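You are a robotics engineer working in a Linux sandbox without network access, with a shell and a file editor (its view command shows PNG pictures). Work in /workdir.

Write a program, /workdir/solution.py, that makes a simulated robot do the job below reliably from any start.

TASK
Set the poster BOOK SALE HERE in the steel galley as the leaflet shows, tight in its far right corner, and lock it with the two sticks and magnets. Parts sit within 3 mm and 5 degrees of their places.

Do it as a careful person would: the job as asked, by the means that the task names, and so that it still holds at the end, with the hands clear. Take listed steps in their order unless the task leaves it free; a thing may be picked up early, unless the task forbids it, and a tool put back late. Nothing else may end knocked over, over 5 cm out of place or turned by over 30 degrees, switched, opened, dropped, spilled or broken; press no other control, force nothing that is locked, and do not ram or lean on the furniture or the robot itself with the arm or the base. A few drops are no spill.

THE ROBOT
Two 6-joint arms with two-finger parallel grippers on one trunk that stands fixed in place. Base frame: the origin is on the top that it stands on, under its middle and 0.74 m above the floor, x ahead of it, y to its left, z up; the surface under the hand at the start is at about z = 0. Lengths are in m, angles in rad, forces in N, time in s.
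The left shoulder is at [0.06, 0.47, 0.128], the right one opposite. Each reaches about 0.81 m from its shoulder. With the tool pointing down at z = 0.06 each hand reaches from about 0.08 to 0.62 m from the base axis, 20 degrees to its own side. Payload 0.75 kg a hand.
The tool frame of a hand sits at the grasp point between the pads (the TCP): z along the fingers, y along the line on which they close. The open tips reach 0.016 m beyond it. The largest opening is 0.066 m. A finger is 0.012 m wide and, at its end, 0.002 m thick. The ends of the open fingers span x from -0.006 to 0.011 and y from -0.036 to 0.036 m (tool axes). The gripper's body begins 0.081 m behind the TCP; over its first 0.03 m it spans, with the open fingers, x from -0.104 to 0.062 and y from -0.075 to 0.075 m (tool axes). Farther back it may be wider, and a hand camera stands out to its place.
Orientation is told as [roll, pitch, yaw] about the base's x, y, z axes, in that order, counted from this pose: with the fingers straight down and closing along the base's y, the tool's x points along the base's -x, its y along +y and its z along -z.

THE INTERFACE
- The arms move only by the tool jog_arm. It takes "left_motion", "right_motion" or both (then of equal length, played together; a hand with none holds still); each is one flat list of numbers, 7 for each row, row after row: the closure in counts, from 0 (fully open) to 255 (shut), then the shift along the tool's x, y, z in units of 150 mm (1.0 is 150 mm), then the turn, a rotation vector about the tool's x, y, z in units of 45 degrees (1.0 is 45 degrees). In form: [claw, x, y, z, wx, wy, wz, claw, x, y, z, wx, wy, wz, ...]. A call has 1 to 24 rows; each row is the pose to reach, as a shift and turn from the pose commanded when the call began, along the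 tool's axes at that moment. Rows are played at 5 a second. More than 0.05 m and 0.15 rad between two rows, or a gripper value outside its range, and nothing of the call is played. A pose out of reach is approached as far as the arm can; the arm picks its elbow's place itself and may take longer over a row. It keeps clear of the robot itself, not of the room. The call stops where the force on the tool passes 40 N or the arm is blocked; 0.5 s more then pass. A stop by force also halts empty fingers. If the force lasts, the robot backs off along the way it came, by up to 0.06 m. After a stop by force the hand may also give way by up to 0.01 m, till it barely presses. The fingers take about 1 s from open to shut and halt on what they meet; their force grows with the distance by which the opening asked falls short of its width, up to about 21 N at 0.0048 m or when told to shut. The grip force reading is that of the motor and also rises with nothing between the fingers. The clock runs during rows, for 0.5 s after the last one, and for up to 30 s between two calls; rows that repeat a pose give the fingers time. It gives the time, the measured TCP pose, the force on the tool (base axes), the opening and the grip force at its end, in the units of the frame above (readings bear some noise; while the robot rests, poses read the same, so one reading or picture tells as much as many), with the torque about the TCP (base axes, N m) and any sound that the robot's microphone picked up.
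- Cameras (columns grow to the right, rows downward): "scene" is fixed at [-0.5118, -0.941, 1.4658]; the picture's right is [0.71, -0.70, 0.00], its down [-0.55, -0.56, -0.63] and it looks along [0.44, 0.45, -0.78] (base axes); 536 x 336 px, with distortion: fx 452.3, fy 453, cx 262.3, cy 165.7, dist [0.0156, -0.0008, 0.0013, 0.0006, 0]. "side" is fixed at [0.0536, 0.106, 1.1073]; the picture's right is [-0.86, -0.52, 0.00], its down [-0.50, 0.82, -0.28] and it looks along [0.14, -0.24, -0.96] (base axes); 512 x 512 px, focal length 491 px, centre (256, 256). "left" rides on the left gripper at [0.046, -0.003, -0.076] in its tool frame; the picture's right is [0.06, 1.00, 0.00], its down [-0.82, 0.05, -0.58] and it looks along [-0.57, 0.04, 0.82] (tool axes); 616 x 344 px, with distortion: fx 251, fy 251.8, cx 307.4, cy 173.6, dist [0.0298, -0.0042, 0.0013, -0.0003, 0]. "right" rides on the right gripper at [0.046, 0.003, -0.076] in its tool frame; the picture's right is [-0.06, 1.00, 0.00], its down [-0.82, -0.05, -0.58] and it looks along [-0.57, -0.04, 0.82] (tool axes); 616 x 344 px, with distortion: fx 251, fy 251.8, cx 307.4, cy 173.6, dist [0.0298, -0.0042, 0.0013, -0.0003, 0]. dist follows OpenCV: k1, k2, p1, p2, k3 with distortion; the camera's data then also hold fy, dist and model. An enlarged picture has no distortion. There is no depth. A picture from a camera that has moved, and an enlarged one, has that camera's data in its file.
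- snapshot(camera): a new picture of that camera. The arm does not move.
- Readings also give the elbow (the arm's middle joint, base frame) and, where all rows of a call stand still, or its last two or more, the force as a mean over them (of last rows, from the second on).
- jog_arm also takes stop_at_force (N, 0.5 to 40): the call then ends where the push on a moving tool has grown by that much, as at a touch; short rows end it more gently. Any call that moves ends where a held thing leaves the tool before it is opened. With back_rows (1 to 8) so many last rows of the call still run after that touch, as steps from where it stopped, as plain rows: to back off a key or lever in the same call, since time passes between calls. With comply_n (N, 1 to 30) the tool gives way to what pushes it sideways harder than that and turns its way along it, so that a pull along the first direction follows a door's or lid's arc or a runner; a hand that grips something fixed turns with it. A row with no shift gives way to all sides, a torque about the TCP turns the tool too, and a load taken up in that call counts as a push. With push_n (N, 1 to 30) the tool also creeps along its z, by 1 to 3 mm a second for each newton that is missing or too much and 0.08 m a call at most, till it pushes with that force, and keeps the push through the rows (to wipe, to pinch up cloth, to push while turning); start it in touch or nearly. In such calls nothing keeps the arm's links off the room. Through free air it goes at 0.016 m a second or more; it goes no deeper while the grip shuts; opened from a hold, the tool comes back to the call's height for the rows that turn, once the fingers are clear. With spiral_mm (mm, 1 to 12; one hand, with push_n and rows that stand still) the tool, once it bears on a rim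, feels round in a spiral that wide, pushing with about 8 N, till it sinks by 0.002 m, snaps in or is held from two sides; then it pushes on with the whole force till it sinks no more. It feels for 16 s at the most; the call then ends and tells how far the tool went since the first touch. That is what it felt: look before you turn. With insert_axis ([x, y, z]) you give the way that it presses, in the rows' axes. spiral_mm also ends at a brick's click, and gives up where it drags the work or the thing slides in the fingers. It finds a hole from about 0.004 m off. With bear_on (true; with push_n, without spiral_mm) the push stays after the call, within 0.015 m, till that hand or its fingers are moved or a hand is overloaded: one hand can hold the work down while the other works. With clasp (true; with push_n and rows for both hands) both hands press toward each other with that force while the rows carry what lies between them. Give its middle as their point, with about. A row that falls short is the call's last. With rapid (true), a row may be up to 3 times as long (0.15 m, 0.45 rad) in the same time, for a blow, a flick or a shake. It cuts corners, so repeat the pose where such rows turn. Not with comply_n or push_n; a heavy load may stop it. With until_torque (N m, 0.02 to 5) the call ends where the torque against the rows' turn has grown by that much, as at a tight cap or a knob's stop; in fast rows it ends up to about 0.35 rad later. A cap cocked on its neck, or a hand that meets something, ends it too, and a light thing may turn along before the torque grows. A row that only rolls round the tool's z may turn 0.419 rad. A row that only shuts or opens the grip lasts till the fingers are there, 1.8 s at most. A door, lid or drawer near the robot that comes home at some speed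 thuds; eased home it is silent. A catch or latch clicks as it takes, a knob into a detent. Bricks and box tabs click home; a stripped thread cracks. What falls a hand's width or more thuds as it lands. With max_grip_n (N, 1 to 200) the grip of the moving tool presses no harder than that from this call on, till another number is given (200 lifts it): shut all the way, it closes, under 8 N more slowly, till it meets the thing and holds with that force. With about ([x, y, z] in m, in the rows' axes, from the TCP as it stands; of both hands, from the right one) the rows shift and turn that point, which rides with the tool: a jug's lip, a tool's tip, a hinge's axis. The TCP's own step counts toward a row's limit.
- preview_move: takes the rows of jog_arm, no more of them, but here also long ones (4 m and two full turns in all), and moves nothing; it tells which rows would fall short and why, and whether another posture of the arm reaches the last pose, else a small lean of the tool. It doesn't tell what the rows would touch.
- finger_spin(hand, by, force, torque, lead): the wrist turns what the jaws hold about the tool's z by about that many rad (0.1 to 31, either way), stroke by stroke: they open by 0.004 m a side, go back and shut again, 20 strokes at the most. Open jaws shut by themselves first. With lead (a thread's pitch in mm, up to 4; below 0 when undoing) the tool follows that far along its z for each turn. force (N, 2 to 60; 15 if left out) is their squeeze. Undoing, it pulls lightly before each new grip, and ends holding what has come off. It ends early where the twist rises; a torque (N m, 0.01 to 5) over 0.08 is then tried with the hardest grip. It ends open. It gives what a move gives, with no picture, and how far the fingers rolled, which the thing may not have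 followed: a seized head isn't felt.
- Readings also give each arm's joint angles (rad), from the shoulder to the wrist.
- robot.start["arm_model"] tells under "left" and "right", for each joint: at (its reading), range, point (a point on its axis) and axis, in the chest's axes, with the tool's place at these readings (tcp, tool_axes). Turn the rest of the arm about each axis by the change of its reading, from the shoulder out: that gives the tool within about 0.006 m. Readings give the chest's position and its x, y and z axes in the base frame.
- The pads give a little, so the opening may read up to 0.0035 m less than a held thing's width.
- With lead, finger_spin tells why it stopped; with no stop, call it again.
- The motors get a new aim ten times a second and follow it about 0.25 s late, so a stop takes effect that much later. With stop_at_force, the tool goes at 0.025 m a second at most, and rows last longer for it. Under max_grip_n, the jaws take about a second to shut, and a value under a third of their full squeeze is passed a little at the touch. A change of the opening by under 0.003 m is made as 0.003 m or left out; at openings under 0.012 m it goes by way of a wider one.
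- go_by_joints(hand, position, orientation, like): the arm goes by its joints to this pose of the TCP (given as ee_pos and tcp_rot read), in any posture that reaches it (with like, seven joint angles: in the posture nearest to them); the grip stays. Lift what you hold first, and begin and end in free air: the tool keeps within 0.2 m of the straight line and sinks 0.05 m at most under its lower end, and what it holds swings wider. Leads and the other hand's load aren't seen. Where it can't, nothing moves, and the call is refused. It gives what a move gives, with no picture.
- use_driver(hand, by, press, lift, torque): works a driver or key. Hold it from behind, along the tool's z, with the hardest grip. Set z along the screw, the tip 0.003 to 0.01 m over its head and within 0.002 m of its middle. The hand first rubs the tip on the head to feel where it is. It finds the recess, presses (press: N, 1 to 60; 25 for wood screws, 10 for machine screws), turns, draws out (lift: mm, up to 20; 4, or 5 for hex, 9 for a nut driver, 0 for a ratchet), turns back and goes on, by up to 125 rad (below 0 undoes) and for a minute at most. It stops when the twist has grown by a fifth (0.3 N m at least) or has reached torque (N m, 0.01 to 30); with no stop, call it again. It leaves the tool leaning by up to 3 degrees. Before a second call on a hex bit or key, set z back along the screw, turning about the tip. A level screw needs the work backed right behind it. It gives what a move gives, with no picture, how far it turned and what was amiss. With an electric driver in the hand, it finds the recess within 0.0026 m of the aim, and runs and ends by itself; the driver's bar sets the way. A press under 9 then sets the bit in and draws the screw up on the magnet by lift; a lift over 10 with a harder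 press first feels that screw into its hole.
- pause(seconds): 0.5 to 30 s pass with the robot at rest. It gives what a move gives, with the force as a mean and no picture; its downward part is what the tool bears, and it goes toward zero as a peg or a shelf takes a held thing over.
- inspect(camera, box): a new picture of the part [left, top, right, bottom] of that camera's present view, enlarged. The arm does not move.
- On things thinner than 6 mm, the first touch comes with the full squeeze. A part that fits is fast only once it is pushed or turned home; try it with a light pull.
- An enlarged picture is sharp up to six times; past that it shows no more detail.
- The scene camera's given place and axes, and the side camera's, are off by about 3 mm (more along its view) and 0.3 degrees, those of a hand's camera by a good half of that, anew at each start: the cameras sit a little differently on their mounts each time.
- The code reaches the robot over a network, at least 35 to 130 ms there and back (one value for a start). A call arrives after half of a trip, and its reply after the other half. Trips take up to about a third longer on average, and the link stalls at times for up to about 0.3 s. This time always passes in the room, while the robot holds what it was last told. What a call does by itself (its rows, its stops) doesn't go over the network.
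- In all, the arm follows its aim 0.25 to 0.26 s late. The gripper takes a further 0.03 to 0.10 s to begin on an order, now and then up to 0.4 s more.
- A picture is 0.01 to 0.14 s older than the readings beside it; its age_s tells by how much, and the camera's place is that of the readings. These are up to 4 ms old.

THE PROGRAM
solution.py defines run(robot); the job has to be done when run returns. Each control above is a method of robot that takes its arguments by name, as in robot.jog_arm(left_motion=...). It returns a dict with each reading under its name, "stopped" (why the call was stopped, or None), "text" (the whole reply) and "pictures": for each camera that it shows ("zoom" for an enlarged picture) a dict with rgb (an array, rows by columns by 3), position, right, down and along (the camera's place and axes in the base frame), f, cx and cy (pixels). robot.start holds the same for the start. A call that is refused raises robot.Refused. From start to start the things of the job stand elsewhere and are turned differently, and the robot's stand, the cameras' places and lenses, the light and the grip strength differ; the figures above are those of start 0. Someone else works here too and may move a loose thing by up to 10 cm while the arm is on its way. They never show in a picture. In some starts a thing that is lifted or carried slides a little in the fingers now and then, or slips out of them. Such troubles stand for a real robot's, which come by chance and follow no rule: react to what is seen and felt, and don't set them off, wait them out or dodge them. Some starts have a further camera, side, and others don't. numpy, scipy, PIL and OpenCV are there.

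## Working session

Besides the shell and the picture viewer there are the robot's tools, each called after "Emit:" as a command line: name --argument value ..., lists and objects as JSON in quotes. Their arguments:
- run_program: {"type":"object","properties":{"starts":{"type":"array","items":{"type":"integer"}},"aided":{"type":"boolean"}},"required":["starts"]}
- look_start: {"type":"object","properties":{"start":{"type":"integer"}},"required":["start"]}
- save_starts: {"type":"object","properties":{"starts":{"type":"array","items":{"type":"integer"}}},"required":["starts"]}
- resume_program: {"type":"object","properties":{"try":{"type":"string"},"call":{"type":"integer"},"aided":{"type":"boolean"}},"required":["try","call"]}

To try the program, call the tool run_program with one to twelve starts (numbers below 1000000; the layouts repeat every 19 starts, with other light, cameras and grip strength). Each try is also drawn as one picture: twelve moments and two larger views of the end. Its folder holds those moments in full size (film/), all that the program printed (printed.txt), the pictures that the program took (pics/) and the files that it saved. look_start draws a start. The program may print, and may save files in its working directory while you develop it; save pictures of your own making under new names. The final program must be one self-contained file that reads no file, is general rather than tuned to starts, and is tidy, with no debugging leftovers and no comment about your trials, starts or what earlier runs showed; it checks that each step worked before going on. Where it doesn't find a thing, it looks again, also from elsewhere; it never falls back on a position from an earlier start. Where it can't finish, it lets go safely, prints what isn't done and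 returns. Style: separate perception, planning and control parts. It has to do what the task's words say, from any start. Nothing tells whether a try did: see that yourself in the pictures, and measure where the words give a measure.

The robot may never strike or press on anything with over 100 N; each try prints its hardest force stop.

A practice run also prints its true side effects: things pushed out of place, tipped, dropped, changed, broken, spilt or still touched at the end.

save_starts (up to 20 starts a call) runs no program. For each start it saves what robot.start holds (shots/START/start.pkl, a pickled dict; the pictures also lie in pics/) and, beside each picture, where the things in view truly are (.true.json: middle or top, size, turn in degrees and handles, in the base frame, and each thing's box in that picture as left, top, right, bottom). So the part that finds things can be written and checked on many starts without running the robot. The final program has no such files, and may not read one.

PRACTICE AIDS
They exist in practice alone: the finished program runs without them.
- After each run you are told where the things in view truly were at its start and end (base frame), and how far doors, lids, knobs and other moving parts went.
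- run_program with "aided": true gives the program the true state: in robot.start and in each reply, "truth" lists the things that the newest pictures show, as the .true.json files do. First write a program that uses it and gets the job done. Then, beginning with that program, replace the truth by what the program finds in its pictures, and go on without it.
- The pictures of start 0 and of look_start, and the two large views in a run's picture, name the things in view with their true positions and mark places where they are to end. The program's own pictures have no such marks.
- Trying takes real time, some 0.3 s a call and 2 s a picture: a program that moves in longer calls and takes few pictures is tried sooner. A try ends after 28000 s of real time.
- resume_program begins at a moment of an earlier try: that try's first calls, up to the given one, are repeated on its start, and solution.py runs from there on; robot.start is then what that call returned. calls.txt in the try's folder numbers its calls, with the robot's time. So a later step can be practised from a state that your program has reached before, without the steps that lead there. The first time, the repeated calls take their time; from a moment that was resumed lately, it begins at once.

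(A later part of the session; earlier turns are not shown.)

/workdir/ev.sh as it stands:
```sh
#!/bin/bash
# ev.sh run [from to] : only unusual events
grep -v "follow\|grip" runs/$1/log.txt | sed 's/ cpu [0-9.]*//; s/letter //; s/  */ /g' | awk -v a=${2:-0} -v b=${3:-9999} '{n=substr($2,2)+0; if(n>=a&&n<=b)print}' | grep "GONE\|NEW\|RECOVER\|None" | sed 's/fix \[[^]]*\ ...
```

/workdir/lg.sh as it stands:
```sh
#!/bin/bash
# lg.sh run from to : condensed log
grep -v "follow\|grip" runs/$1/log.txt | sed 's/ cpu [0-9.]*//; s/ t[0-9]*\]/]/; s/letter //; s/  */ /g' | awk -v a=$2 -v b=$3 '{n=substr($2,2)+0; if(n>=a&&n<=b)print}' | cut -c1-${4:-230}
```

Emit:
run_program --starts '[1,9,11,13,15,16,17,18,19,21,23,33]'

```text
start 1: the program ran to its end; ended at 1154 s after 636 calls; force stops 0; side effects: none; picture: runs/014_start1/film.png
truly, at the start (base frame, m): letter b block middle [0.137, -0.113, 0.012], turned 33.0 degrees; letter o block middle [0.166, 0.276, 0.012], turned 139.0 degrees; letter o block middle [0.339, -0.396, 0.021], turned -25.0 degrees; letter k block middle [0.199, 0.375, 0.018], turned 41.0 degrees; thin spacing strip middle [0.405, 0.165, 0.017], turned -90.0 degrees; letter s block middle [0.256, -0.238, 0.021], turned 22.0 degrees; letter a block middle [0.336, 0.212, 0.021], turned 45.0 degrees; letter l block middle [0.365, 0.36, 0.021], turned -50.0 degrees; letter e block middle [0.238, 0.135, 0.021], turned 75.0 degrees; thin spacing strip middle [0.5, 0.151, 0.017], turned -99.0 degrees; letter h block middle [0.357, 0.273, 0.021], turned 7.0 degrees; letter e block middle [0.186, -0.317, 0.016], turned -107.0 degrees; letter r block middle [0.271, -0.171, 0.021], turned 103.0 degrees; letter e block middle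 [0.427, -0.416, 0.021], turned 171.0 degrees; long side stick middle [0.405, -0.245, 0.017], turned -90.0 degrees; short foot stick middle [0.46, -0.245, 0.017], turned -90.0 degrees
truly, at the end (base frame, m): letter b block middle [0.418, -0.116, 0.025], turned -90.0 degrees; letter o block middle [0.418, -0.056, 0.025], turned -90.0 degrees; letter o block middle [0.418, -0.086, 0.025], turned -90.0 degrees; letter k block middle [0.418, -0.026, 0.025], turned -90.0 degrees; thin spacing strip middle [0.393, -0.071, 0.021], turned -90.0 degrees; letter s block middle [0.368, -0.116, 0.025], turned -90.0 degrees; letter a block middle [0.368, -0.086, 0.025], turned -90.0 degrees; letter l block middle [0.368, -0.056, 0.025], turned -90.0 degrees; letter e block middle [0.318, -0.026, 0.025], turned -90.0 degrees; thin spacing strip middle [0.343, -0.071, 0.021], turned -90.0 degrees; letter h block middle [0.318, -0.116, 0.025], turned -90.0 degrees; letter e block middle [0.368, -0.026, 0.025], turned -90.0 degrees; letter r block middle [0.318, -0.056, 0.025], turned -90.0 degrees; letter e block middle [0.318, -0.086, 0.025], turned -90.0 degrees; long side stick middle [0.369, -0.001, 0.021], turned 0.0 degrees; short foot stick middle [0.287, -0.072, 0.021], turned -90.0 degrees
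The poster is set and locked.
wall 2401 cpu 69 calls 636 pics 147 MB 160

start 9: the program ran to its end; ended at 1555 s after 887 calls; force stops 0; side effects: none; picture: runs/014_start9/film.png
truly, at the start (base frame, m): letter b block middle [0.201, -0.408, 0.018], turned 168.0 degrees; letter o block middle [0.106, 0.072, 0.012], turned -100.0 degrees; letter o block middle [0.332, -0.275, 0.021], turned -50.0 degrees; letter k block middle [0.177, 0.314, 0.012], turned -77.0 degrees; thin spacing strip middle [0.297, 0.224, 0.017], turned -88.0 degrees; letter s block middle [0.175, -0.182, 0.012], turned -56.0 degrees; letter a block middle [0.488, -0.043, 0.021], turned -150.0 degrees; letter l block middle [0.387, 0.366, 0.021], turned 161.0 degrees; letter e block middle [0.188, 0.147, 0.016], turned 77.0 degrees; thin spacing strip middle [0.518, 0.175, 0.016], turned -32.0 degrees; letter h block middle [0.352, 0.165, 0.021], turned 175.0 degrees; letter e block middle [0.169, -0.3, 0.012], turned 161.0 degrees; letter r block middle [0.237, -0.22, 0.021], turned 173.0 degrees; letter e block middle [0.376, -0.459, 0.02], turned -41.0 degrees; long side stick middle [0.392, -0.283, 0.017], turned -87.0 degrees; short foot stick middle [0.46, -0.245, 0.017], turned -90.0 degrees
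truly, at the end (base frame, m): letter b block middle [0.419, -0.116, 0.025], turned -90.0 degrees; letter o block middle [0.418, -0.056, 0.025], turned -90.0 degrees; letter o block middle [0.418, -0.086, 0.025], turned -90.0 degrees; letter k block middle [0.418, -0.026, 0.025], turned -90.0 degrees; thin spacing strip middle [0.393, -0.071, 0.021], turned 90.0 degrees; letter s block middle [0.369, -0.117, 0.025], turned -90.0 degrees; letter a block middle [0.368, -0.087, 0.025], turned -90.0 degrees; letter l block middle [0.368, -0.057, 0.025], turned -90.0 degrees; letter e block middle [0.318, -0.027, 0.025], turned -90.0 degrees; thin spacing strip middle [0.343, -0.072, 0.021], turned -90.0 degrees; letter h block middle [0.319, -0.117, 0.025], turned -90.0 degrees; letter e block middle [0.318, -0.087, 0.025], turned -90.0 degrees; letter r block middle [0.318, -0.057, 0.025], turned -90.0 degrees; letter e block middle [0.368, -0.027, 0.025], turned -90.0 degrees; long side stick middle [0.367, -0.002, 0.021], turned -180.0 degrees; short foot stick middle [0.287, -0.073, 0.021], turned -90.0 degrees
Setback: a move fell short
Setback: something is in the hand's way
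The poster is set and locked.
wall 2966 cpu 94 calls 887 pics 204 MB 157

start 11: the program ran to its end; ended at 1055 s after 609 calls; force stops 0; side effects: none; picture: runs/014_start11/film.png
truly, at the start (base frame, m): letter b block middle [0.223, -0.34, 0.021], turned -124.0 degrees; letter o block middle [0.268, 0.389, 0.021], turned 178.0 degrees; letter o block middle [0.306, -0.258, 0.021], turned 0.0 degrees; letter k block middle [0.196, 0.336, 0.017], turned -7.0 degrees; thin spacing strip middle [0.31, 0.405, 0.017], turned -86.0 degrees; letter s block middle [0.18, -0.128, 0.012], turned 2.0 degrees; letter a block middle [0.494, 0.163, 0.021], turned -81.0 degrees; letter l block middle [0.367, 0.378, 0.021], turned 153.0 degrees; letter e block middle [0.229, 0.154, 0.021], turned -66.0 degrees; thin spacing strip middle [0.518, 0.084, 0.016], turned -25.0 degrees; letter h block middle [0.503, 0.31, 0.021], turned -115.0 degrees; letter e block middle [0.222, -0.414, 0.018], turned -140.0 degrees; letter r block middle [0.241, -0.207, 0.021], turned -36.0 degrees; letter e block middle [0.447, -0.369, 0.021], turned -9.0 degrees; long side stick middle [0.405, -0.195, 0.017], turned -90.0 degrees; short foot stick middle [0.46, -0.195, 0.017], turned -90.0 degrees
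truly, at the end (base frame, m): letter b block middle [0.419, -0.065, 0.025], turned -90.0 degrees; letter o block middle [0.419, -0.005, 0.025], turned -90.0 degrees; letter o block middle [0.419, -0.035, 0.025], turned -90.0 degrees; letter k block middle [0.419, 0.025, 0.025], turned -90.0 degrees; thin spacing strip middle [0.394, -0.021, 0.021], turned -90.0 degrees; letter s block middle [0.369, -0.066, 0.025], turned -90.0 degrees; letter a block middle [0.369, -0.036, 0.025], turned -90.0 degrees; letter l block middle [0.369, -0.006, 0.025], turned -90.0 degrees; letter e block middle [0.369, 0.024, 0.025], turned -90.0 degrees; thin spacing strip middle [0.344, -0.021, 0.021], turned -90.0 degrees; letter h block middle [0.319, -0.066, 0.025], turned -90.0 degrees; letter e block middle [0.319, 0.024, 0.025], turned -90.0 degrees; letter r block middle [0.319, -0.006, 0.025], turned -90.0 degrees; letter e block middle [0.319, -0.036, 0.025], turned -90.0 degrees; long side stick middle [0.369, 0.049, 0.021], turned 0.0 degrees; short foot stick middle [0.288, -0.022, 0.021], turned 90.0 degrees
Setback: stopped in row 6 (left hand): the held thing left the tool; the commanded pose is now the measured one
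The poster is set and locked.
wall 2360 cpu 72 calls 609 pics 156 MB 158

start 13: the program ran to its end; ended at 1075 s after 577 calls; force stops 0; side effects: none; picture: runs/014_start13/film.png
truly, at the start (base frame, m): letter b block middle [0.191, -0.353, 0.016], turned -10.0 degrees; letter o block middle [0.258, 0.359, 0.021], turned 9.0 degrees; letter o block middle [0.322, -0.315, 0.021], turned -178.0 degrees; letter k block middle [0.169, 0.27, 0.012], turned 80.0 degrees; thin spacing strip middle [0.467, 0.199, 0.017], turned -156.0 degrees; letter s block middle [0.175, -0.281, 0.012], turned -56.0 degrees; letter a block middle [0.508, 0.306, 0.021], turned 15.0 degrees; letter l block middle [0.408, 0.276, 0.021], turned 105.0 degrees; letter e block middle [0.2, 0.12, 0.018], turned 36.0 degrees; thin spacing strip middle [0.496, 0.08, 0.017], turned -64.0 degrees; letter h block middle [0.312, 0.307, 0.021], turned -97.0 degrees; letter e block middle [0.141, -0.069, 0.012], turned 15.0 degrees; letter r block middle [0.266, -0.166, 0.021], turned -94.0 degrees; letter e block middle [0.487, -0.427, 0.021], turned -137.0 degrees; long side stick middle [0.405, -0.245, 0.017], turned -90.0 degrees; short foot stick middle [0.482, -0.226, 0.017], turned -81.0 degrees
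truly, at the end (base frame, m): letter b block middle [0.419, -0.116, 0.025], turned -90.0 degrees; letter o block middle [0.419, -0.056, 0.025], turned 90.0 degrees; letter o block middle [0.419, -0.086, 0.025], turned 90.0 degrees; letter k block middle [0.419, -0.026, 0.025], turned -90.0 degrees; thin spacing strip middle [0.394, -0.071, 0.021], turned 90.0 degrees; letter s block middle [0.369, -0.116, 0.025], turned -90.0 degrees; letter a block middle [0.369, -0.086, 0.025], turned -90.0 degrees; letter l block middle [0.369, -0.057, 0.025], turned -90.0 degrees; letter e block middle [0.319, -0.027, 0.025], turned -90.0 degrees; thin spacing strip middle [0.344, -0.072, 0.021], turned -90.0 degrees; letter h block middle [0.319, -0.117, 0.025], turned -90.0 degrees; letter e block middle [0.319, -0.087, 0.025], turned -90.0 degrees; letter r block middle [0.319, -0.057, 0.025], turned -90.0 degrees; letter e block middle [0.369, -0.027, 0.025], turned -90.0 degrees; long side stick middle [0.37, -0.001, 0.021], turned 0.0 degrees; short foot stick middle [0.288, -0.073, 0.021], turned -90.0 degrees
The poster is set and locked.
wall 2312 cpu 77 calls 577 pics 139 MB 160

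start 15: the program ran to its end; ended at 998 s after 557 calls; force stops 0; side effects: none; picture: runs/014_start15/film.png
truly, at the start (base frame, m): letter b block middle [0.25, -0.344, 0.021], turned -170.0 degrees; letter o block middle [0.14, 0.097, 0.012], turned 113.0 degrees; letter o block middle [0.331, -0.35, 0.021], turned 130.0 degrees; letter k block middle [0.171, 0.261, 0.012], turned -140.0 degrees; thin spacing strip middle [0.37, 0.309, 0.017], turned -179.0 degrees; letter s block middle [0.237, -0.275, 0.021], turned 106.0 degrees; letter a block middle [0.333, 0.269, 0.021], turned 4.0 degrees; letter l block middle [0.5, 0.104, 0.021], turned -12.0 degrees; letter e block middle [0.255, 0.121, 0.021], turned -92.0 degrees; thin spacing strip middle [0.514, 0.201, 0.016], turned -147.0 degrees; letter h block middle [0.293, 0.197, 0.021], turned -100.0 degrees; letter e block middle [0.167, -0.351, 0.012], turned -32.0 degrees; letter r block middle [0.194, -0.189, 0.017], turned 154.0 degrees; letter e block middle [0.392, -0.468, 0.017], turned -178.0 degrees; long side stick middle [0.405, -0.245, 0.017], turned -90.0 degrees; short foot stick middle [0.458, -0.274, 0.017], turned 79.0 degrees
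truly, at the end (base frame, m): letter b block middle [0.418, -0.116, 0.025], turned -90.0 degrees; letter o block middle [0.418, -0.056, 0.025], turned 90.0 degrees; letter o block middle [0.418, -0.086, 0.025], turned -90.0 degrees; letter k block middle [0.418, -0.026, 0.025], turned -90.0 degrees; thin spacing strip middle [0.343, -0.071, 0.021], turned 90.0 degrees; letter s block middle [0.368, -0.116, 0.025], turned -90.0 degrees; letter a block middle [0.368, -0.086, 0.025], turned -90.0 degrees; letter l block middle [0.368, -0.056, 0.025], turned -90.0 degrees; letter e block middle [0.318, -0.086, 0.025], turned -90.0 degrees; thin spacing strip middle [0.393, -0.071, 0.021], turned 90.0 degrees; letter h block middle [0.318, -0.116, 0.025], turned -90.0 degrees; letter e block middle [0.318, -0.026, 0.025], turned -90.0 degrees; letter r block middle [0.318, -0.056, 0.025], turned -90.0 degrees; letter e block middle [0.368, -0.026, 0.025], turned -90.0 degrees; long side stick middle [0.369, -0.001, 0.021], turned 0.0 degrees; short foot stick middle [0.287, -0.071, 0.021], turned 90.0 degrees
The poster is set and locked.
wall 2127 cpu 58 calls 557 pics 133 MB 158

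start 16: the program ran to its end; ended at 1139 s after 617 calls; force stops 0; side effects: none; picture: runs/014_start16/film.png
truly, at the start (base frame, m): letter b block middle [0.175, -0.393, 0.012], turned 140.0 degrees; letter o block middle [0.169, 0.299, 0.012], turned 78.0 degrees; letter o block middle [0.441, -0.403, 0.021], turned 88.0 degrees; letter k block middle [0.238, 0.14, 0.021], turned 177.0 degrees; thin spacing strip middle [0.511, 0.272, 0.017], turned -160.0 degrees; letter s block middle [0.266, -0.347, 0.021], turned -97.0 degrees; letter a block middle [0.486, -0.036, 0.021], turned 76.0 degrees; letter l block middle [0.356, 0.086, 0.021], turned 3.0 degrees; letter e block middle [0.173, 0.086, 0.012], turned -83.0 degrees; thin spacing strip middle [0.481, 0.101, 0.017], turned -100.0 degrees; letter h block middle [0.391, 0.33, 0.021], turned 12.0 degrees; letter e block middle [0.188, -0.116, 0.016], turned -155.0 degrees; letter r block middle [0.179, -0.296, 0.012], turned 175.0 degrees; letter e block middle [0.362, -0.526, 0.017], turned -23.0 degrees; long side stick middle [0.425, -0.297, 0.017], turned -92.0 degrees; short foot stick middle [0.487, -0.267, 0.017], turned 74.0 degrees
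truly, at the end (base frame, m): letter b block middle [0.419, -0.166, 0.025], turned -90.0 degrees; letter o block middle [0.419, -0.106, 0.025], turned -90.0 degrees; letter o block middle [0.419, -0.136, 0.025], turned -90.0 degrees; letter k block middle [0.419, -0.076, 0.025], turned -90.0 degrees; thin spacing strip middle [0.394, -0.121, 0.021], turned -90.0 degrees; letter s block middle [0.369, -0.166, 0.025], turned -90.0 degrees; letter a block middle [0.369, -0.136, 0.025], turned -90.0 degrees; letter l block middle [0.369, -0.106, 0.025], turned -90.0 degrees; letter e block middle [0.319, -0.077, 0.025], turned -90.0 degrees; thin spacing strip middle [0.344, -0.121, 0.021], turned -90.0 degrees; letter h block middle [0.319, -0.167, 0.025], turned -90.0 degrees; letter e block middle [0.369, -0.076, 0.025], turned -90.0 degrees; letter r block middle [0.319, -0.107, 0.025], turned -90.0 degrees; letter e block middle [0.319, -0.137, 0.025], turned -90.0 degrees; long side stick middle [0.369, -0.051, 0.021], turned -180.0 degrees; short foot stick middle [0.288, -0.122, 0.021], turned 90.0 degrees
The poster is set and locked.
wall 2481 cpu 80 calls 617 pics 146 MB 159

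start 17: the program ran to its end; ended at 1092 s after 599 calls; force stops 1, the hardest at 40 N; side effects: none; picture: runs/014_start17/film.png
truly, at the start (base frame, m): letter b block middle [0.174, -0.334, 0.012], turned -10.0 degrees; letter o block middle [0.166, 0.363, 0.012], turned 101.0 degrees; letter o block middle [0.388, -0.348, 0.021], turned -88.0 degrees; letter k block middle [0.175, 0.21, 0.012], turned 53.0 degrees; thin spacing strip middle [0.517, 0.138, 0.016], turned -35.0 degrees; letter s block middle [0.255, -0.254, 0.021], turned -90.0 degrees; letter a block middle [0.333, 0.393, 0.019], turned -52.0 degrees; letter l block middle [0.367, 0.276, 0.021], turned -32.0 degrees; letter e block middle [0.186, 0.128, 0.016], turned -106.0 degrees; thin spacing strip middle [0.494, -0.015, 0.017], turned 72.0 degrees; letter h block middle [0.387, 0.111, 0.021], turned -84.0 degrees; letter e block middle [0.254, -0.397, 0.021], turned -38.0 degrees; letter r block middle [0.175, -0.19, 0.012], turned 115.0 degrees; letter e block middle [0.443, -0.401, 0.021], turned -7.0 degrees; long side stick middle [0.405, -0.245, 0.017], turned -90.0 degrees; short foot stick middle [0.481, -0.157, 0.017], turned 75.0 degrees
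truly, at the end (base frame, m): letter b block middle [0.418, -0.113, 0.025], turned -90.0 degrees; letter o block middle [0.418, -0.053, 0.025], turned -90.0 degrees; letter o block middle [0.418, -0.083, 0.025], turned -90.0 degrees; letter k block middle [0.418, -0.023, 0.025], turned -90.0 degrees; thin spacing strip middle [0.343, -0.069, 0.021], turned -90.0 degrees; letter s block middle [0.368, -0.114, 0.025], turned -90.0 degrees; letter a block middle [0.368, -0.084, 0.025], turned -90.0 degrees; letter l block middle [0.368, -0.054, 0.025], turned -90.0 degrees; letter e block middle [0.318, -0.024, 0.025], turned -90.0 degrees; thin spacing strip middle [0.393, -0.069, 0.021], turned 90.0 degrees; letter h block middle [0.318, -0.114, 0.025], turned -90.0 degrees; letter e block middle [0.318, -0.084, 0.025], turned -90.0 degrees; letter r block middle [0.318, -0.054, 0.025], turned -90.0 degrees; letter e block middle [0.368, -0.024, 0.025], turned -90.0 degrees; long side stick middle [0.368, 0.001, 0.021], turned -180.0 degrees; short foot stick middle [0.287, -0.069, 0.021], turned 90.0 degrees
Setback: stopped in row 5 (left hand): the force on the tool passed its limit at 40 N (the readings are from after the stop); the commanded pose is now the measured one
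The poster is set and locked.
wall 2318 cpu 72 calls 599 pics 149 MB 159

start 18: the program ran to its end; ended at 997 s after 552 calls; force stops 0; side effects: none; picture: runs/014_start18/film.png
truly, at the start (base frame, m): letter b block middle [0.168, -0.315, 0.012], turned -111.0 degrees; letter o block middle [0.277, 0.348, 0.021], turned -8.0 degrees; letter o block middle [0.358, -0.267, 0.021], turned 107.0 degrees; letter k block middle [0.056, 0.092, 0.012], turned 118.0 degrees; thin spacing strip middle [0.405, 0.165, 0.017], turned -90.0 degrees; letter s block middle [0.192, -0.235, 0.012], turned -6.0 degrees; letter a block middle [0.488, 0.001, 0.021], turned 139.0 degrees; letter l block middle [0.495, 0.293, 0.021], turned -162.0 degrees; letter e block middle [0.182, 0.02, 0.012], turned 146.0 degrees; thin spacing strip middle [0.499, 0.155, 0.017], turned 62.0 degrees; letter h block middle [0.333, 0.121, 0.021], turned -86.0 degrees; letter e block middle [0.132, -0.08, 0.012], turned 50.0 degrees; letter r block middle [0.255, -0.191, 0.021], turned -88.0 degrees; letter e block middle [0.395, -0.365, 0.021], turned 37.0 degrees; long side stick middle [0.405, -0.245, 0.017], turned -90.0 degrees; short foot stick middle [0.48, -0.339, 0.017], turned -69.0 degrees
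truly, at the end (base frame, m): letter b block middle [0.419, -0.116, 0.025], turned -90.0 degrees; letter o block middle [0.419, -0.056, 0.025], turned 90.0 degrees; letter o block middle [0.419, -0.086, 0.025], turned -90.0 degrees; letter k block middle [0.419, -0.026, 0.025], turned -90.0 degrees; thin spacing strip middle [0.394, -0.072, 0.021], turned -90.0 degrees; letter s block middle [0.369, -0.117, 0.025], turned -90.0 degrees; letter a block middle [0.369, -0.087, 0.025], turned -90.0 degrees; letter l block middle [0.369, -0.057, 0.025], turned -90.0 degrees; letter e block middle [0.319, -0.087, 0.025], turned -90.0 degrees; thin spacing strip middle [0.344, -0.072, 0.021], turned 90.0 degrees; letter h block middle [0.319, -0.117, 0.025], turned -90.0 degrees; letter e block middle [0.369, -0.027, 0.025], turned -90.0 degrees; letter r block middle [0.319, -0.057, 0.025], turned -90.0 degrees; letter e block middle [0.319, -0.027, 0.025], turned -90.0 degrees; long side stick middle [0.37, -0.002, 0.021], turned 0.0 degrees; short foot stick middle [0.288, -0.072, 0.021], turned -90.0 degrees
The poster is set and locked.
wall 2197 cpu 59 calls 552 pics 130 MB 160

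start 19: the program ran to its end; ended at 1120 s after 617 calls; force stops 0; side effects: none; picture: runs/014_start19/film.png
truly, at the start (base frame, m): letter b block middle [0.213, -0.514, 0.018], turned -48.0 degrees; letter o block middle [0.165, 0.277, 0.012], turned -160.0 degrees; letter o block middle [0.486, -0.431, 0.021], turned 97.0 degrees; letter k block middle [0.255, 0.134, 0.021], turned -93.0 degrees; thin spacing strip middle [0.492, 0.001, 0.017], turned -72.0 degrees; letter s block middle [0.17, -0.23, 0.012], turned 46.0 degrees; letter a block middle [0.397, 0.342, 0.019], turned -168.0 degrees; letter l block middle [0.316, 0.163, 0.021], turned -116.0 degrees; letter e block middle [0.176, 0.031, 0.012], turned -133.0 degrees; thin spacing strip middle [0.449, 0.177, 0.017], turned -172.0 degrees; letter h block middle [0.496, 0.228, 0.021], turned 149.0 degrees; letter e block middle [0.229, -0.432, 0.021], turned -124.0 degrees; letter r block middle [0.236, -0.23, 0.021], turned 49.0 degrees; letter e block middle [0.379, -0.514, 0.018], turned 84.0 degrees; long side stick middle [0.405, -0.295, 0.017], turned -90.0 degrees; short foot stick middle [0.492, -0.257, 0.017], turned -89.0 degrees
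truly, at the end (base frame, m): letter b block middle [0.419, -0.166, 0.025], turned -90.0 degrees; letter o block middle [0.419, -0.106, 0.025], turned 90.0 degrees; letter o block middle [0.419, -0.136, 0.025], turned -90.0 degrees; letter k block middle [0.419, -0.076, 0.025], turned -90.0 degrees; thin spacing strip middle [0.344, -0.121, 0.021], turned -90.0 degrees; letter s block middle [0.369, -0.166, 0.025], turned -90.0 degrees; letter a block middle [0.369, -0.136, 0.025], turned -90.0 degrees; letter l block middle [0.369, -0.106, 0.025], turned -90.0 degrees; letter e block middle [0.369, -0.076, 0.025], turned -90.0 degrees; thin spacing strip middle [0.394, -0.121, 0.021], turned -90.0 degrees; letter h block middle [0.319, -0.166, 0.025], turned -90.0 degrees; letter e block middle [0.319, -0.076, 0.025], turned -90.0 degrees; letter r block middle [0.319, -0.106, 0.025], turned -90.0 degrees; letter e block middle [0.319, -0.136, 0.025], turned -90.0 degrees; long side stick middle [0.37, -0.051, 0.021], turned -180.0 degrees; short foot stick middle [0.288, -0.121, 0.021], turned -90.0 degrees
The poster is set and locked.
wall 2351 cpu 73 calls 617 pics 147 MB 160

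start 21: the program ran to its end; ended at 1115 s after 606 calls; force stops 0; side effects: none; picture: runs/014_start21/film.png
truly, at the start (base frame, m): letter b block middle [0.215, -0.276, 0.021], turned 24.0 degrees; letter o block middle [0.217, 0.417, 0.021], turned -180.0 degrees; letter o block middle [0.358, -0.211, 0.021], turned 77.0 degrees; letter k block middle [0.089, 0.213, 0.012], turned 133.0 degrees; thin spacing strip middle [0.383, 0.352, 0.017], turned -160.0 degrees; letter s block middle [0.275, -0.147, 0.021], turned 30.0 degrees; letter a block middle [0.508, 0.233, 0.021], turned 87.0 degrees; letter l block middle [0.514, 0.17, 0.02], turned 123.0 degrees; letter e block middle [0.254, 0.203, 0.021], turned -113.0 degrees; thin spacing strip middle [0.44, 0.433, 0.017], turned 176.0 degrees; letter h block middle [0.325, 0.478, 0.021], turned 91.0 degrees; letter e block middle [0.163, 0.076, 0.012], turned -144.0 degrees; letter r block middle [0.195, -0.101, 0.017], turned 127.0 degrees; letter e block middle [0.463, -0.349, 0.021], turned 154.0 degrees; long side stick middle [0.405, -0.145, 0.017], turned -90.0 degrees; short foot stick middle [0.46, -0.131, 0.017], turned -111.0 degrees
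truly, at the end (base frame, m): letter b block middle [0.416, -0.014, 0.025], turned -90.0 degrees; letter o block middle [0.416, 0.016, 0.025], turned -90.0 degrees; letter o block middle [0.416, 0.046, 0.025], turned 90.0 degrees; letter k block middle [0.416, 0.076, 0.025], turned -90.0 degrees; thin spacing strip middle [0.391, 0.031, 0.021], turned 90.0 degrees; letter s block middle [0.366, -0.014, 0.025], turned -90.0 degrees; letter a block middle [0.366, 0.016, 0.025], turned -90.0 degrees; letter l block middle [0.366, 0.046, 0.025], turned -90.0 degrees; letter e block middle [0.366, 0.076, 0.025], turned -90.0 degrees; thin spacing strip middle [0.341, 0.031, 0.021], turned 90.0 degrees; letter h block middle [0.316, -0.014, 0.025], turned -90.0 degrees; letter e block middle [0.316, 0.016, 0.025], turned -90.0 degrees; letter r block middle [0.316, 0.046, 0.025], turned -90.0 degrees; letter e block middle [0.316, 0.076, 0.025], turned -90.0 degrees; long side stick middle [0.366, 0.101, 0.021], turned 180.0 degrees; short foot stick middle [0.285, 0.03, 0.021], turned -90.0 degrees
The poster is set and locked.
wall 2353 cpu 71 calls 606 pics 142 MB 159

start 23: the program ran to its end; ended at 1076 s after 609 calls; force stops 0; side effects: none; picture: runs/014_start23/film.png
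truly, at the start (base frame, m): letter b block middle [0.26, -0.4, 0.021], turned 9.0 degrees; letter o block middle [0.171, 0.363, 0.012], turned -54.0 degrees; letter o block middle [0.333, -0.254, 0.021], turned -88.0 degrees; letter k block middle [0.248, 0.313, 0.021], turned 173.0 degrees; thin spacing strip middle [0.516, 0.235, 0.016], turned 131.0 degrees; letter s block middle [0.255, -0.254, 0.021], turned -90.0 degrees; letter a block middle [0.506, 0.104, 0.021], turned 120.0 degrees; letter l block middle [0.324, 0.302, 0.021], turned -153.0 degrees; letter e block middle [0.176, 0.006, 0.012], turned -16.0 degrees; thin spacing strip middle [0.468, 0.336, 0.017], turned -173.0 degrees; letter h block middle [0.317, 0.198, 0.021], turned 77.0 degrees; letter e block middle [0.165, -0.285, 0.012], turned -174.0 degrees; letter r block middle [0.213, -0.2, 0.021], turned -3.0 degrees; letter e block middle [0.308, -0.339, 0.021], turned -2.0 degrees; long side stick middle [0.405, -0.245, 0.017], turned -90.0 degrees; short foot stick middle [0.492, -0.276, 0.017], turned 89.0 degrees
truly, at the end (base frame, m): letter b block middle [0.418, -0.115, 0.025], turned -90.0 degrees; letter o block middle [0.418, -0.056, 0.025], turned 90.0 degrees; letter o block middle [0.418, -0.086, 0.025], turned 90.0 degrees; letter k block middle [0.418, -0.026, 0.025], turned -90.0 degrees; thin spacing strip middle [0.393, -0.071, 0.021], turned 90.0 degrees; letter s block middle [0.368, -0.116, 0.025], turned -90.0 degrees; letter a block middle [0.368, -0.086, 0.025], turned -90.0 degrees; letter l block middle [0.368, -0.056, 0.025], turned -90.0 degrees; letter e block middle [0.368, -0.026, 0.025], turned -90.0 degrees; thin spacing strip middle [0.343,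 -0.071, 0.021], turned 90.0 degrees; letter h block middle [0.318, -0.116, 0.025], turned -90.0 degrees; letter e block middle [0.318, -0.086, 0.025], turned -90.0 degrees; letter r block middle [0.318, -0.056, 0.025], turned -90.0 degrees; letter e block middle [0.318, -0.026, 0.025], turned -90.0 degrees; long side stick middle [0.369, -0.001, 0.021], turned 0.0 degrees; short foot stick middle [0.287, -0.071, 0.021], turned 90.0 degrees
The poster is set and locked.
wall 2272 cpu 88 calls 609 pics 162 MB 159

start 33: the program ran to its end; ended at 1303 s after 739 calls; force stops 3, the hardest at 40 N; side effects: none; picture: runs/014_start33/film.png
truly, at the start (base frame, m): letter b block middle [0.199, -0.431, 0.018], turned -83.0 degrees; letter o block middle [0.227, 0.363, 0.021], turned 102.0 degrees; letter o block middle [0.444, -0.45, 0.021], turned 113.0 degrees; letter k block middle [0.169, 0.224, 0.012], turned 90.0 degrees; thin spacing strip middle [0.405, 0.165, 0.017], turned -90.0 degrees; letter s block middle [0.255, -0.197, 0.021], turned 165.0 degrees; letter a block middle [0.453, 0.233, 0.021], turned 1.0 degrees; letter l block middle [0.337, 0.206, 0.021], turned 161.0 degrees; letter e block middle [0.2, 0.142, 0.017], turned -2.0 degrees; thin spacing strip middle [0.48, 0.123, 0.017], turned -23.0 degrees; letter h block middle [0.337, 0.104, 0.021], turned 100.0 degrees; letter e block middle [0.191, -0.349, 0.017], turned 45.0 degrees; letter r block middle [0.176, -0.286, 0.012], turned -54.0 degrees; letter e block middle [0.299, -0.26, 0.021], turned -143.0 degrees; long side stick middle [0.405, -0.245, 0.017], turned -90.0 degrees; short foot stick middle [0.46, -0.245, 0.017], turned -90.0 degrees
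truly, at the end (base frame, m): letter b block middle [0.419, -0.117, 0.025], turned -90.0 degrees; letter o block middle [0.419, -0.057, 0.025], turned -90.0 degrees; letter o block middle [0.419, -0.087, 0.025], turned -90.0 degrees; letter k block middle [0.419, -0.027, 0.025], turned -90.0 degrees; thin spacing strip middle [0.394, -0.072, 0.021], turned -90.0 degrees; letter s block middle [0.369, -0.117, 0.025], turned -90.0 degrees; letter a block middle [0.369, -0.087, 0.025], turned -90.0 degrees; letter l block middle [0.369, -0.057, 0.025], turned -90.0 degrees; letter e block middle [0.319, -0.027, 0.025], turned -90.0 degrees; thin spacing strip middle [0.344, -0.072, 0.021], turned -90.0 degrees; letter h block middle [0.319, -0.117, 0.025], turned -90.0 degrees; letter e block middle [0.369, -0.027, 0.025], turned -90.0 degrees; letter r block middle [0.319, -0.057, 0.025], turned -90.0 degrees; letter e block middle [0.319, -0.087, 0.025], turned -90.0 degrees; long side stick middle [0.37, -0.002, 0.021], turned 0.0 degrees; short foot stick middle [0.288, -0.073, 0.021], turned -90.0 degrees
Setback: stopped in row 6 (left hand): the held thing left the tool; the commanded pose is now the measured one
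Setback: stopped in row 6 (right hand): the held thing left the tool; the commanded pose is now the measured one
Setback: stopped in row 5 (right hand): the force on the tool passed its limit at 40 N (the readings are from after the stop); the commanded pose is now the measured one
Setback: stopped in row 6 (left hand): the force on the tool passed its limit at 40 N (the readings are from after the stop); the commanded pose is now the measured one
Setback: stopped in row 6 (left hand): the force on the tool passed its limit at 40 N (the readings are from after the stop); the commanded pose is now the measured one
The poster is set and locked.
wall 2685 cpu 84 calls 739 pics 178 MB 158
```

```bash
cd /workdir; for s in 17 21 9 33; do echo "=== $s"; grep galley runs/014_start$s/log.txt | cut -c1-60; ./ev.sh 014_start$s; done; echo; ./lg.sh 014_start17 128 150 200
```

```text
=== 17
[60 p28 t79] galley [ 443. -135.   13.] H(394 107 21 y-85 t0
[0 p0 t0] RECOVER None
[242 p71 t411] look l NEW A(344 391 18 y-54 t17 s0.84 b0.0) 
[571 p142 t1042] RECOVER 'stopped in row 5 (left hand): the force on the tool passed its limit at 40 N (the readings are from after the stop); the commanded pose is now the measured one'
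[598 p149 t1086] plan None None
[598 p149 t1086] RECOVER 'stopped in row 5 (left hand): the force on the tool passed its limit at 40 N (the readings are from after the stop); the commanded pose is now the measured one'
=== 21
[60 p28 t75] galley [437.7 -28.2  13. ] R(194 -101 18 y128 t
[0 p0 t0] RECOVER None
[166 p50 t277] look l GONE magnet(441 399 18 y4 t114 s0.42 b0.0) NEW magnet(445 404 25 y3 t1 s0.80 b0.0) 
[605 p142 t1110] plan None None
[605 p142 t1110] RECOVER None
=== 9
[60 p28 t74] galley [ 440.8 -130.5   13. ] strip(299 225 17 
[0 p0 t0] RECOVER None
[63 p29 t98] look r NEW B(201 -408 17 y168 t21 s0.93 b0.0) 
[218 p51 t308] RECOVER 'a move fell short'
[720 p159 t1234] RECOVER "something is in the hand's way"
[886 p204 t1550] plan None None
[886 p204 t1550] RECOVER "something is in the hand's way"
=== 33
[60 p28 t74] galley [ 439.7 -133.5   13. ] H(340 102 21 y100
[0 p0 t0] RECOVER None
[335 p82 t588] RECOVER 'stopped in row 6 (left hand): the held thing left the tool; the commanded pose is now the measured one'
[338 p83 t591] look l NEW strip(472 108 13 y-13 t87 s0.92 b0.0) 
[537 p133 t932] RECOVER 'stopped in row 6 (right hand): the held thing left the tool; the commanded pose is now the measured one'
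[540 p134 t935] look r NEW foot stick(461 -259 18 y90 t0 s1.00 b0.0) 
[624 p153 t1086] RECOVER 'stopped in row 5 (right hand): the force on the tool passed its limit at 40 N (the readings are from after the stop); the commanded pose is now the measured one'
[676 p163 t1188] RECOVER 'stopped in row 6 (left hand): the force on the tool passed its limit at 40 N (the readings are from after the stop); the commanded pose is now the measured one'
[683 p164 t1196] RECOVER 'stopped in row 6 (left hand): the force on the tool passed its limit at 40 N (the readings are from after the stop); the commanded pose is now the measured one'
[737 p178 t1296] plan None None
[737 p178 t1296] RECOVER 'stopped in row 6 (left hand): the force on the tool passed its limit at 40 N (the readings are from after the stop); the commanded pose is now the measured one'

[507 p128] look r fix [-1. -0.1 -0.9] 0.3 | E -0.0 0.4 -0.2 s0.91; foot 0.4 -0.2 -0.1 s0.98; side 0.3 15.6 -0.1 s0.93;
[507 p128] plan the foot stick LOOK right cost 0.7
[509 p129] look r fix [ 0.4 0.9 -0.5] 0.2 | E -0.1 0.4 -0.1 s0.93; foot 0.1 -0.2 -0.0 s0.95; side 0.1 15.6 -0.1 s0.94;
[509 p129] plan the side stick PUSH left cost 0.8 [-0. -1. 0.] gap 60 lean 26 ['side stick']
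[512 p130] look l fix [-0.8 2. 0.1] 0.1 | E -0.1 0.3 -0.1 s0.80; foot 0.1 -0.2 -0.0 s0.95; side 0.1 15.8 -0.0 s0.89;
[512 p130] plan the side stick PUSH left cost 0.0 [-0. -1. 0.] gap 60 lean 26 ['side stick']
[519 p131] look l fix [-0.5 2.1 0.2] 0.1 | E -0.2 0.4 -0.0 s0.90; foot 0.1 -0.2 -0.0 s0.95; side 0.1 0.8 0.1 s0.86;
[519 p131] plan the foot stick LOOK right cost 0.7
[522 p132] look r fix [ 0.4 0.9 -0.4] 0.1 | E -0.3 0.1 0.1 s0.91; foot -0.0 -0.2 0.0 s0.93; side 0.0 0.7 0.1 s0.75;
[522 p132] plan 1 (B) of BOOK LOOK right cost 0.7
[522 p132] plan 1 (B) of BOOK LOOK right cost 0.7
[525 p133] look r fix [-2.6 1.6 -0.5] 0.2 | E -0.3 0.1 0.1 s0.91; foot 0.2 -0.8 -0.0 s1.00; side 0.0 0.7 0.1 s0.75;
[525 p133] plan 3 (O) of BOOK LOOK right cost 0.4
[527 p134] look r fix [-2.3 1. -0.8] 0.2 | E -0.1 -0.6 -0.0 s0.90; foot 0.3 -0.8 -0.0 s1.00; side 0.0 0.7 0.1 s0.75;
[527 p134] plan the side stick LOOK right cost 0.6
[529 p135] look r fix [-2.1 0.6 -0.1] 0.3 | E 0.0 -0.6 -0.0 s0.87; foot 0.3 -0.8 -0.0 s1.00; side 0.2 -0.5 -0.1 s0.97;
[529 p135] plan the foot magnet FETCH right cost 0.8 magnet(475 -288 23 y87 t0 s0.90 b0.0) w 8 gap 32 lean -0
[532 p136] look r fix [-0.7 1.7 0. ] 0.1 | E 0.0 -0.6 -0.0 s0.87; foot 0.3 -0.8 -0.0 s1.00; side 0.2 -0.5 -0.1 s0.98;
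[532 p136] plan the foot magnet FETCH right cost 0.0 magnet(475 -285 23 y87 t0 s0.89 b0.0) w 8 gap 32 lean -0
[538 p137] look r fix [ 0.2 0.2 -0.6] 0.3 load [-0.6 0.2 -1.3] [ 0.4 0.5 -0.9] s0.61 | E 0.0 -0.6 -0.0 s0.87; foot 0.7 -0.8 -0.9 s0.71; side 0.2 -0.5 -0.1 s0.98;
[545 p138] look r fix [-0.4 0.7 -1.1] 0.3 | foot 0.2 -0.1 -0.4 s0.79; side 0.1 -0.5 -0.1 s0.89; magn -0.2 -1.6 -0.7 s0.71;
[545 p138] plan the foot magnet FETCH right cost 2.1 magnet(271 -76 27 y89 t0 s0.71 b0.0) w 8 gap 16 lean -0
[552 p139] look r fix [-0.3 0.7 -1. ] 0.4 load [-1.4 -0. -0.9] [ 0.4 0.1 -0.3] s0.73 | E -0.2 0.2 -0.2 s0.95; foot 0.4 -0.0 -0.7 s0.61; side 0.1 -0.5 -0.1 s0.89;
[559 p140] look r fix [-0.5 0.1 -1.4] 0.3 | foot -0.0 0.2 -0.3 s0.76; side -0.0 -0.4 -0.2 s0.92; magn -0.4 -0.9 -0.1 s0.76;
[559 p140] plan the side magnet FETCH left cost 1.1 magnet(515 290 24 y72 t1 s0.78 b0.0) w 8 gap 32 lean -14
[562 p141] look l fix [ 0.6 0.8 -0.1] 0.1 | foot -0.0 0.2 -0.3 s0.76; side -0.0 -0.4 -0.2 s0.92; magn -0.4 -0.9 -0.1 s0.76;
[562 p141] plan the side magnet FETCH left cost 0.4 magnet(513 288 25 y72 t1 s0.88 b0.0) w 8 gap 32 lean -14
[569 p142] look l fix [0.5 0.8 0.2] 0.2 load [-0.5 0. -0. ] [ 0.3 -0.3 -0.1] s0.90 | foot -0.0 0.2 -0.3 s0.76; side -0.0 -0.9 -0.6 s0.78; magn -0.4 -0.9 -0.1 s0.76;
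[571 p142] RECOVER 'stopped in row 5 (left hand): the force on the tool passed its limit at 40 N (the readings are from after the stop); the commanded pose is now the measured one'
[576 p143] look l fix [ 1.2 -1.5 0.1] 0.2 load [ 1.2 -0.1 -0.2] [ 0.4 0.2 -0.2] s0.87 | foot -0.0 0.2 -0.3 s0.76; side -0.0 -1.0 -0.8 s0.68; magn -0.4 -0.9 -0.1 s0.76;
[585 p144] look l fix [ 1.5 -1.6 -0.2] 0.3 | side -0.6 -0.6 -0.4 s0.78; magn -0.4 -1.0 -0.1 s0.73; magn 0.3 0.0 0.2 s0.88;
[585 p144] plan the strip after SALE LOOK right cost 0.7
[589 p145] look r fix [-2.6 -1.3 -0. ] 0.3 | side -0.6 -0.6 -0.4 s0.78; magn -0.7 -1.1 -0.0 s0.76; magn 0.3 0.0 0.2 s0.88;
[589 p145] plan 1 (B) of BOOK LOOK right cost 0.6
[589 p145] plan 1 (B) of BOOK LOOK right cost 0.6
[591 p146] look r fix [-2.6 -1.4 -0.5] 0.4 | side -0.6 -0.6 -0.4 s0.78; magn -0.8 -1.1 -0.0 s0.74; magn 0.3 0.0 0.2 s0.88;
[591 p146] plan 3 (O) of BOOK LOOK right cost 0.5
[593 p147] look r fix [-2.3 -1.9 -0.7] 0.4 | side -0.6 -0.6 -0.4 s0.78; magn -0.9 -1.1 -0.0 s0.82; magn 0.3 0.0 0.2 s0.88;
[593 p147] plan the side stick LOOK right cost 0.6
[595 p148] look r fix [-1.6 -1.9 0. ] 0.4 | side -0.4 -0.5 -0.1 s0.93; magn -0.9 -1.1 -0.0 s0.82; magn 0.9 0.1 -0.2 s0.82;
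[595 p148] plan the foot magnet LOOK right cost 0.7
[598 p149] look r fix [ 1.2 -2.2 -0.3] 0.3 | side -0.4 -0.5 -0.1 s0.93; magn -0.2 -2.0 -0.1 s0.78; magn 0.9 0.1 -0.2 s0.82;
[598 p149] plan None None
[598 p149] RECOVER 'stopped in row 5 (left hand): the force on the tool passed its limit at 40 N (the readings are from after the stop); the commanded pose is now the measured one'
```

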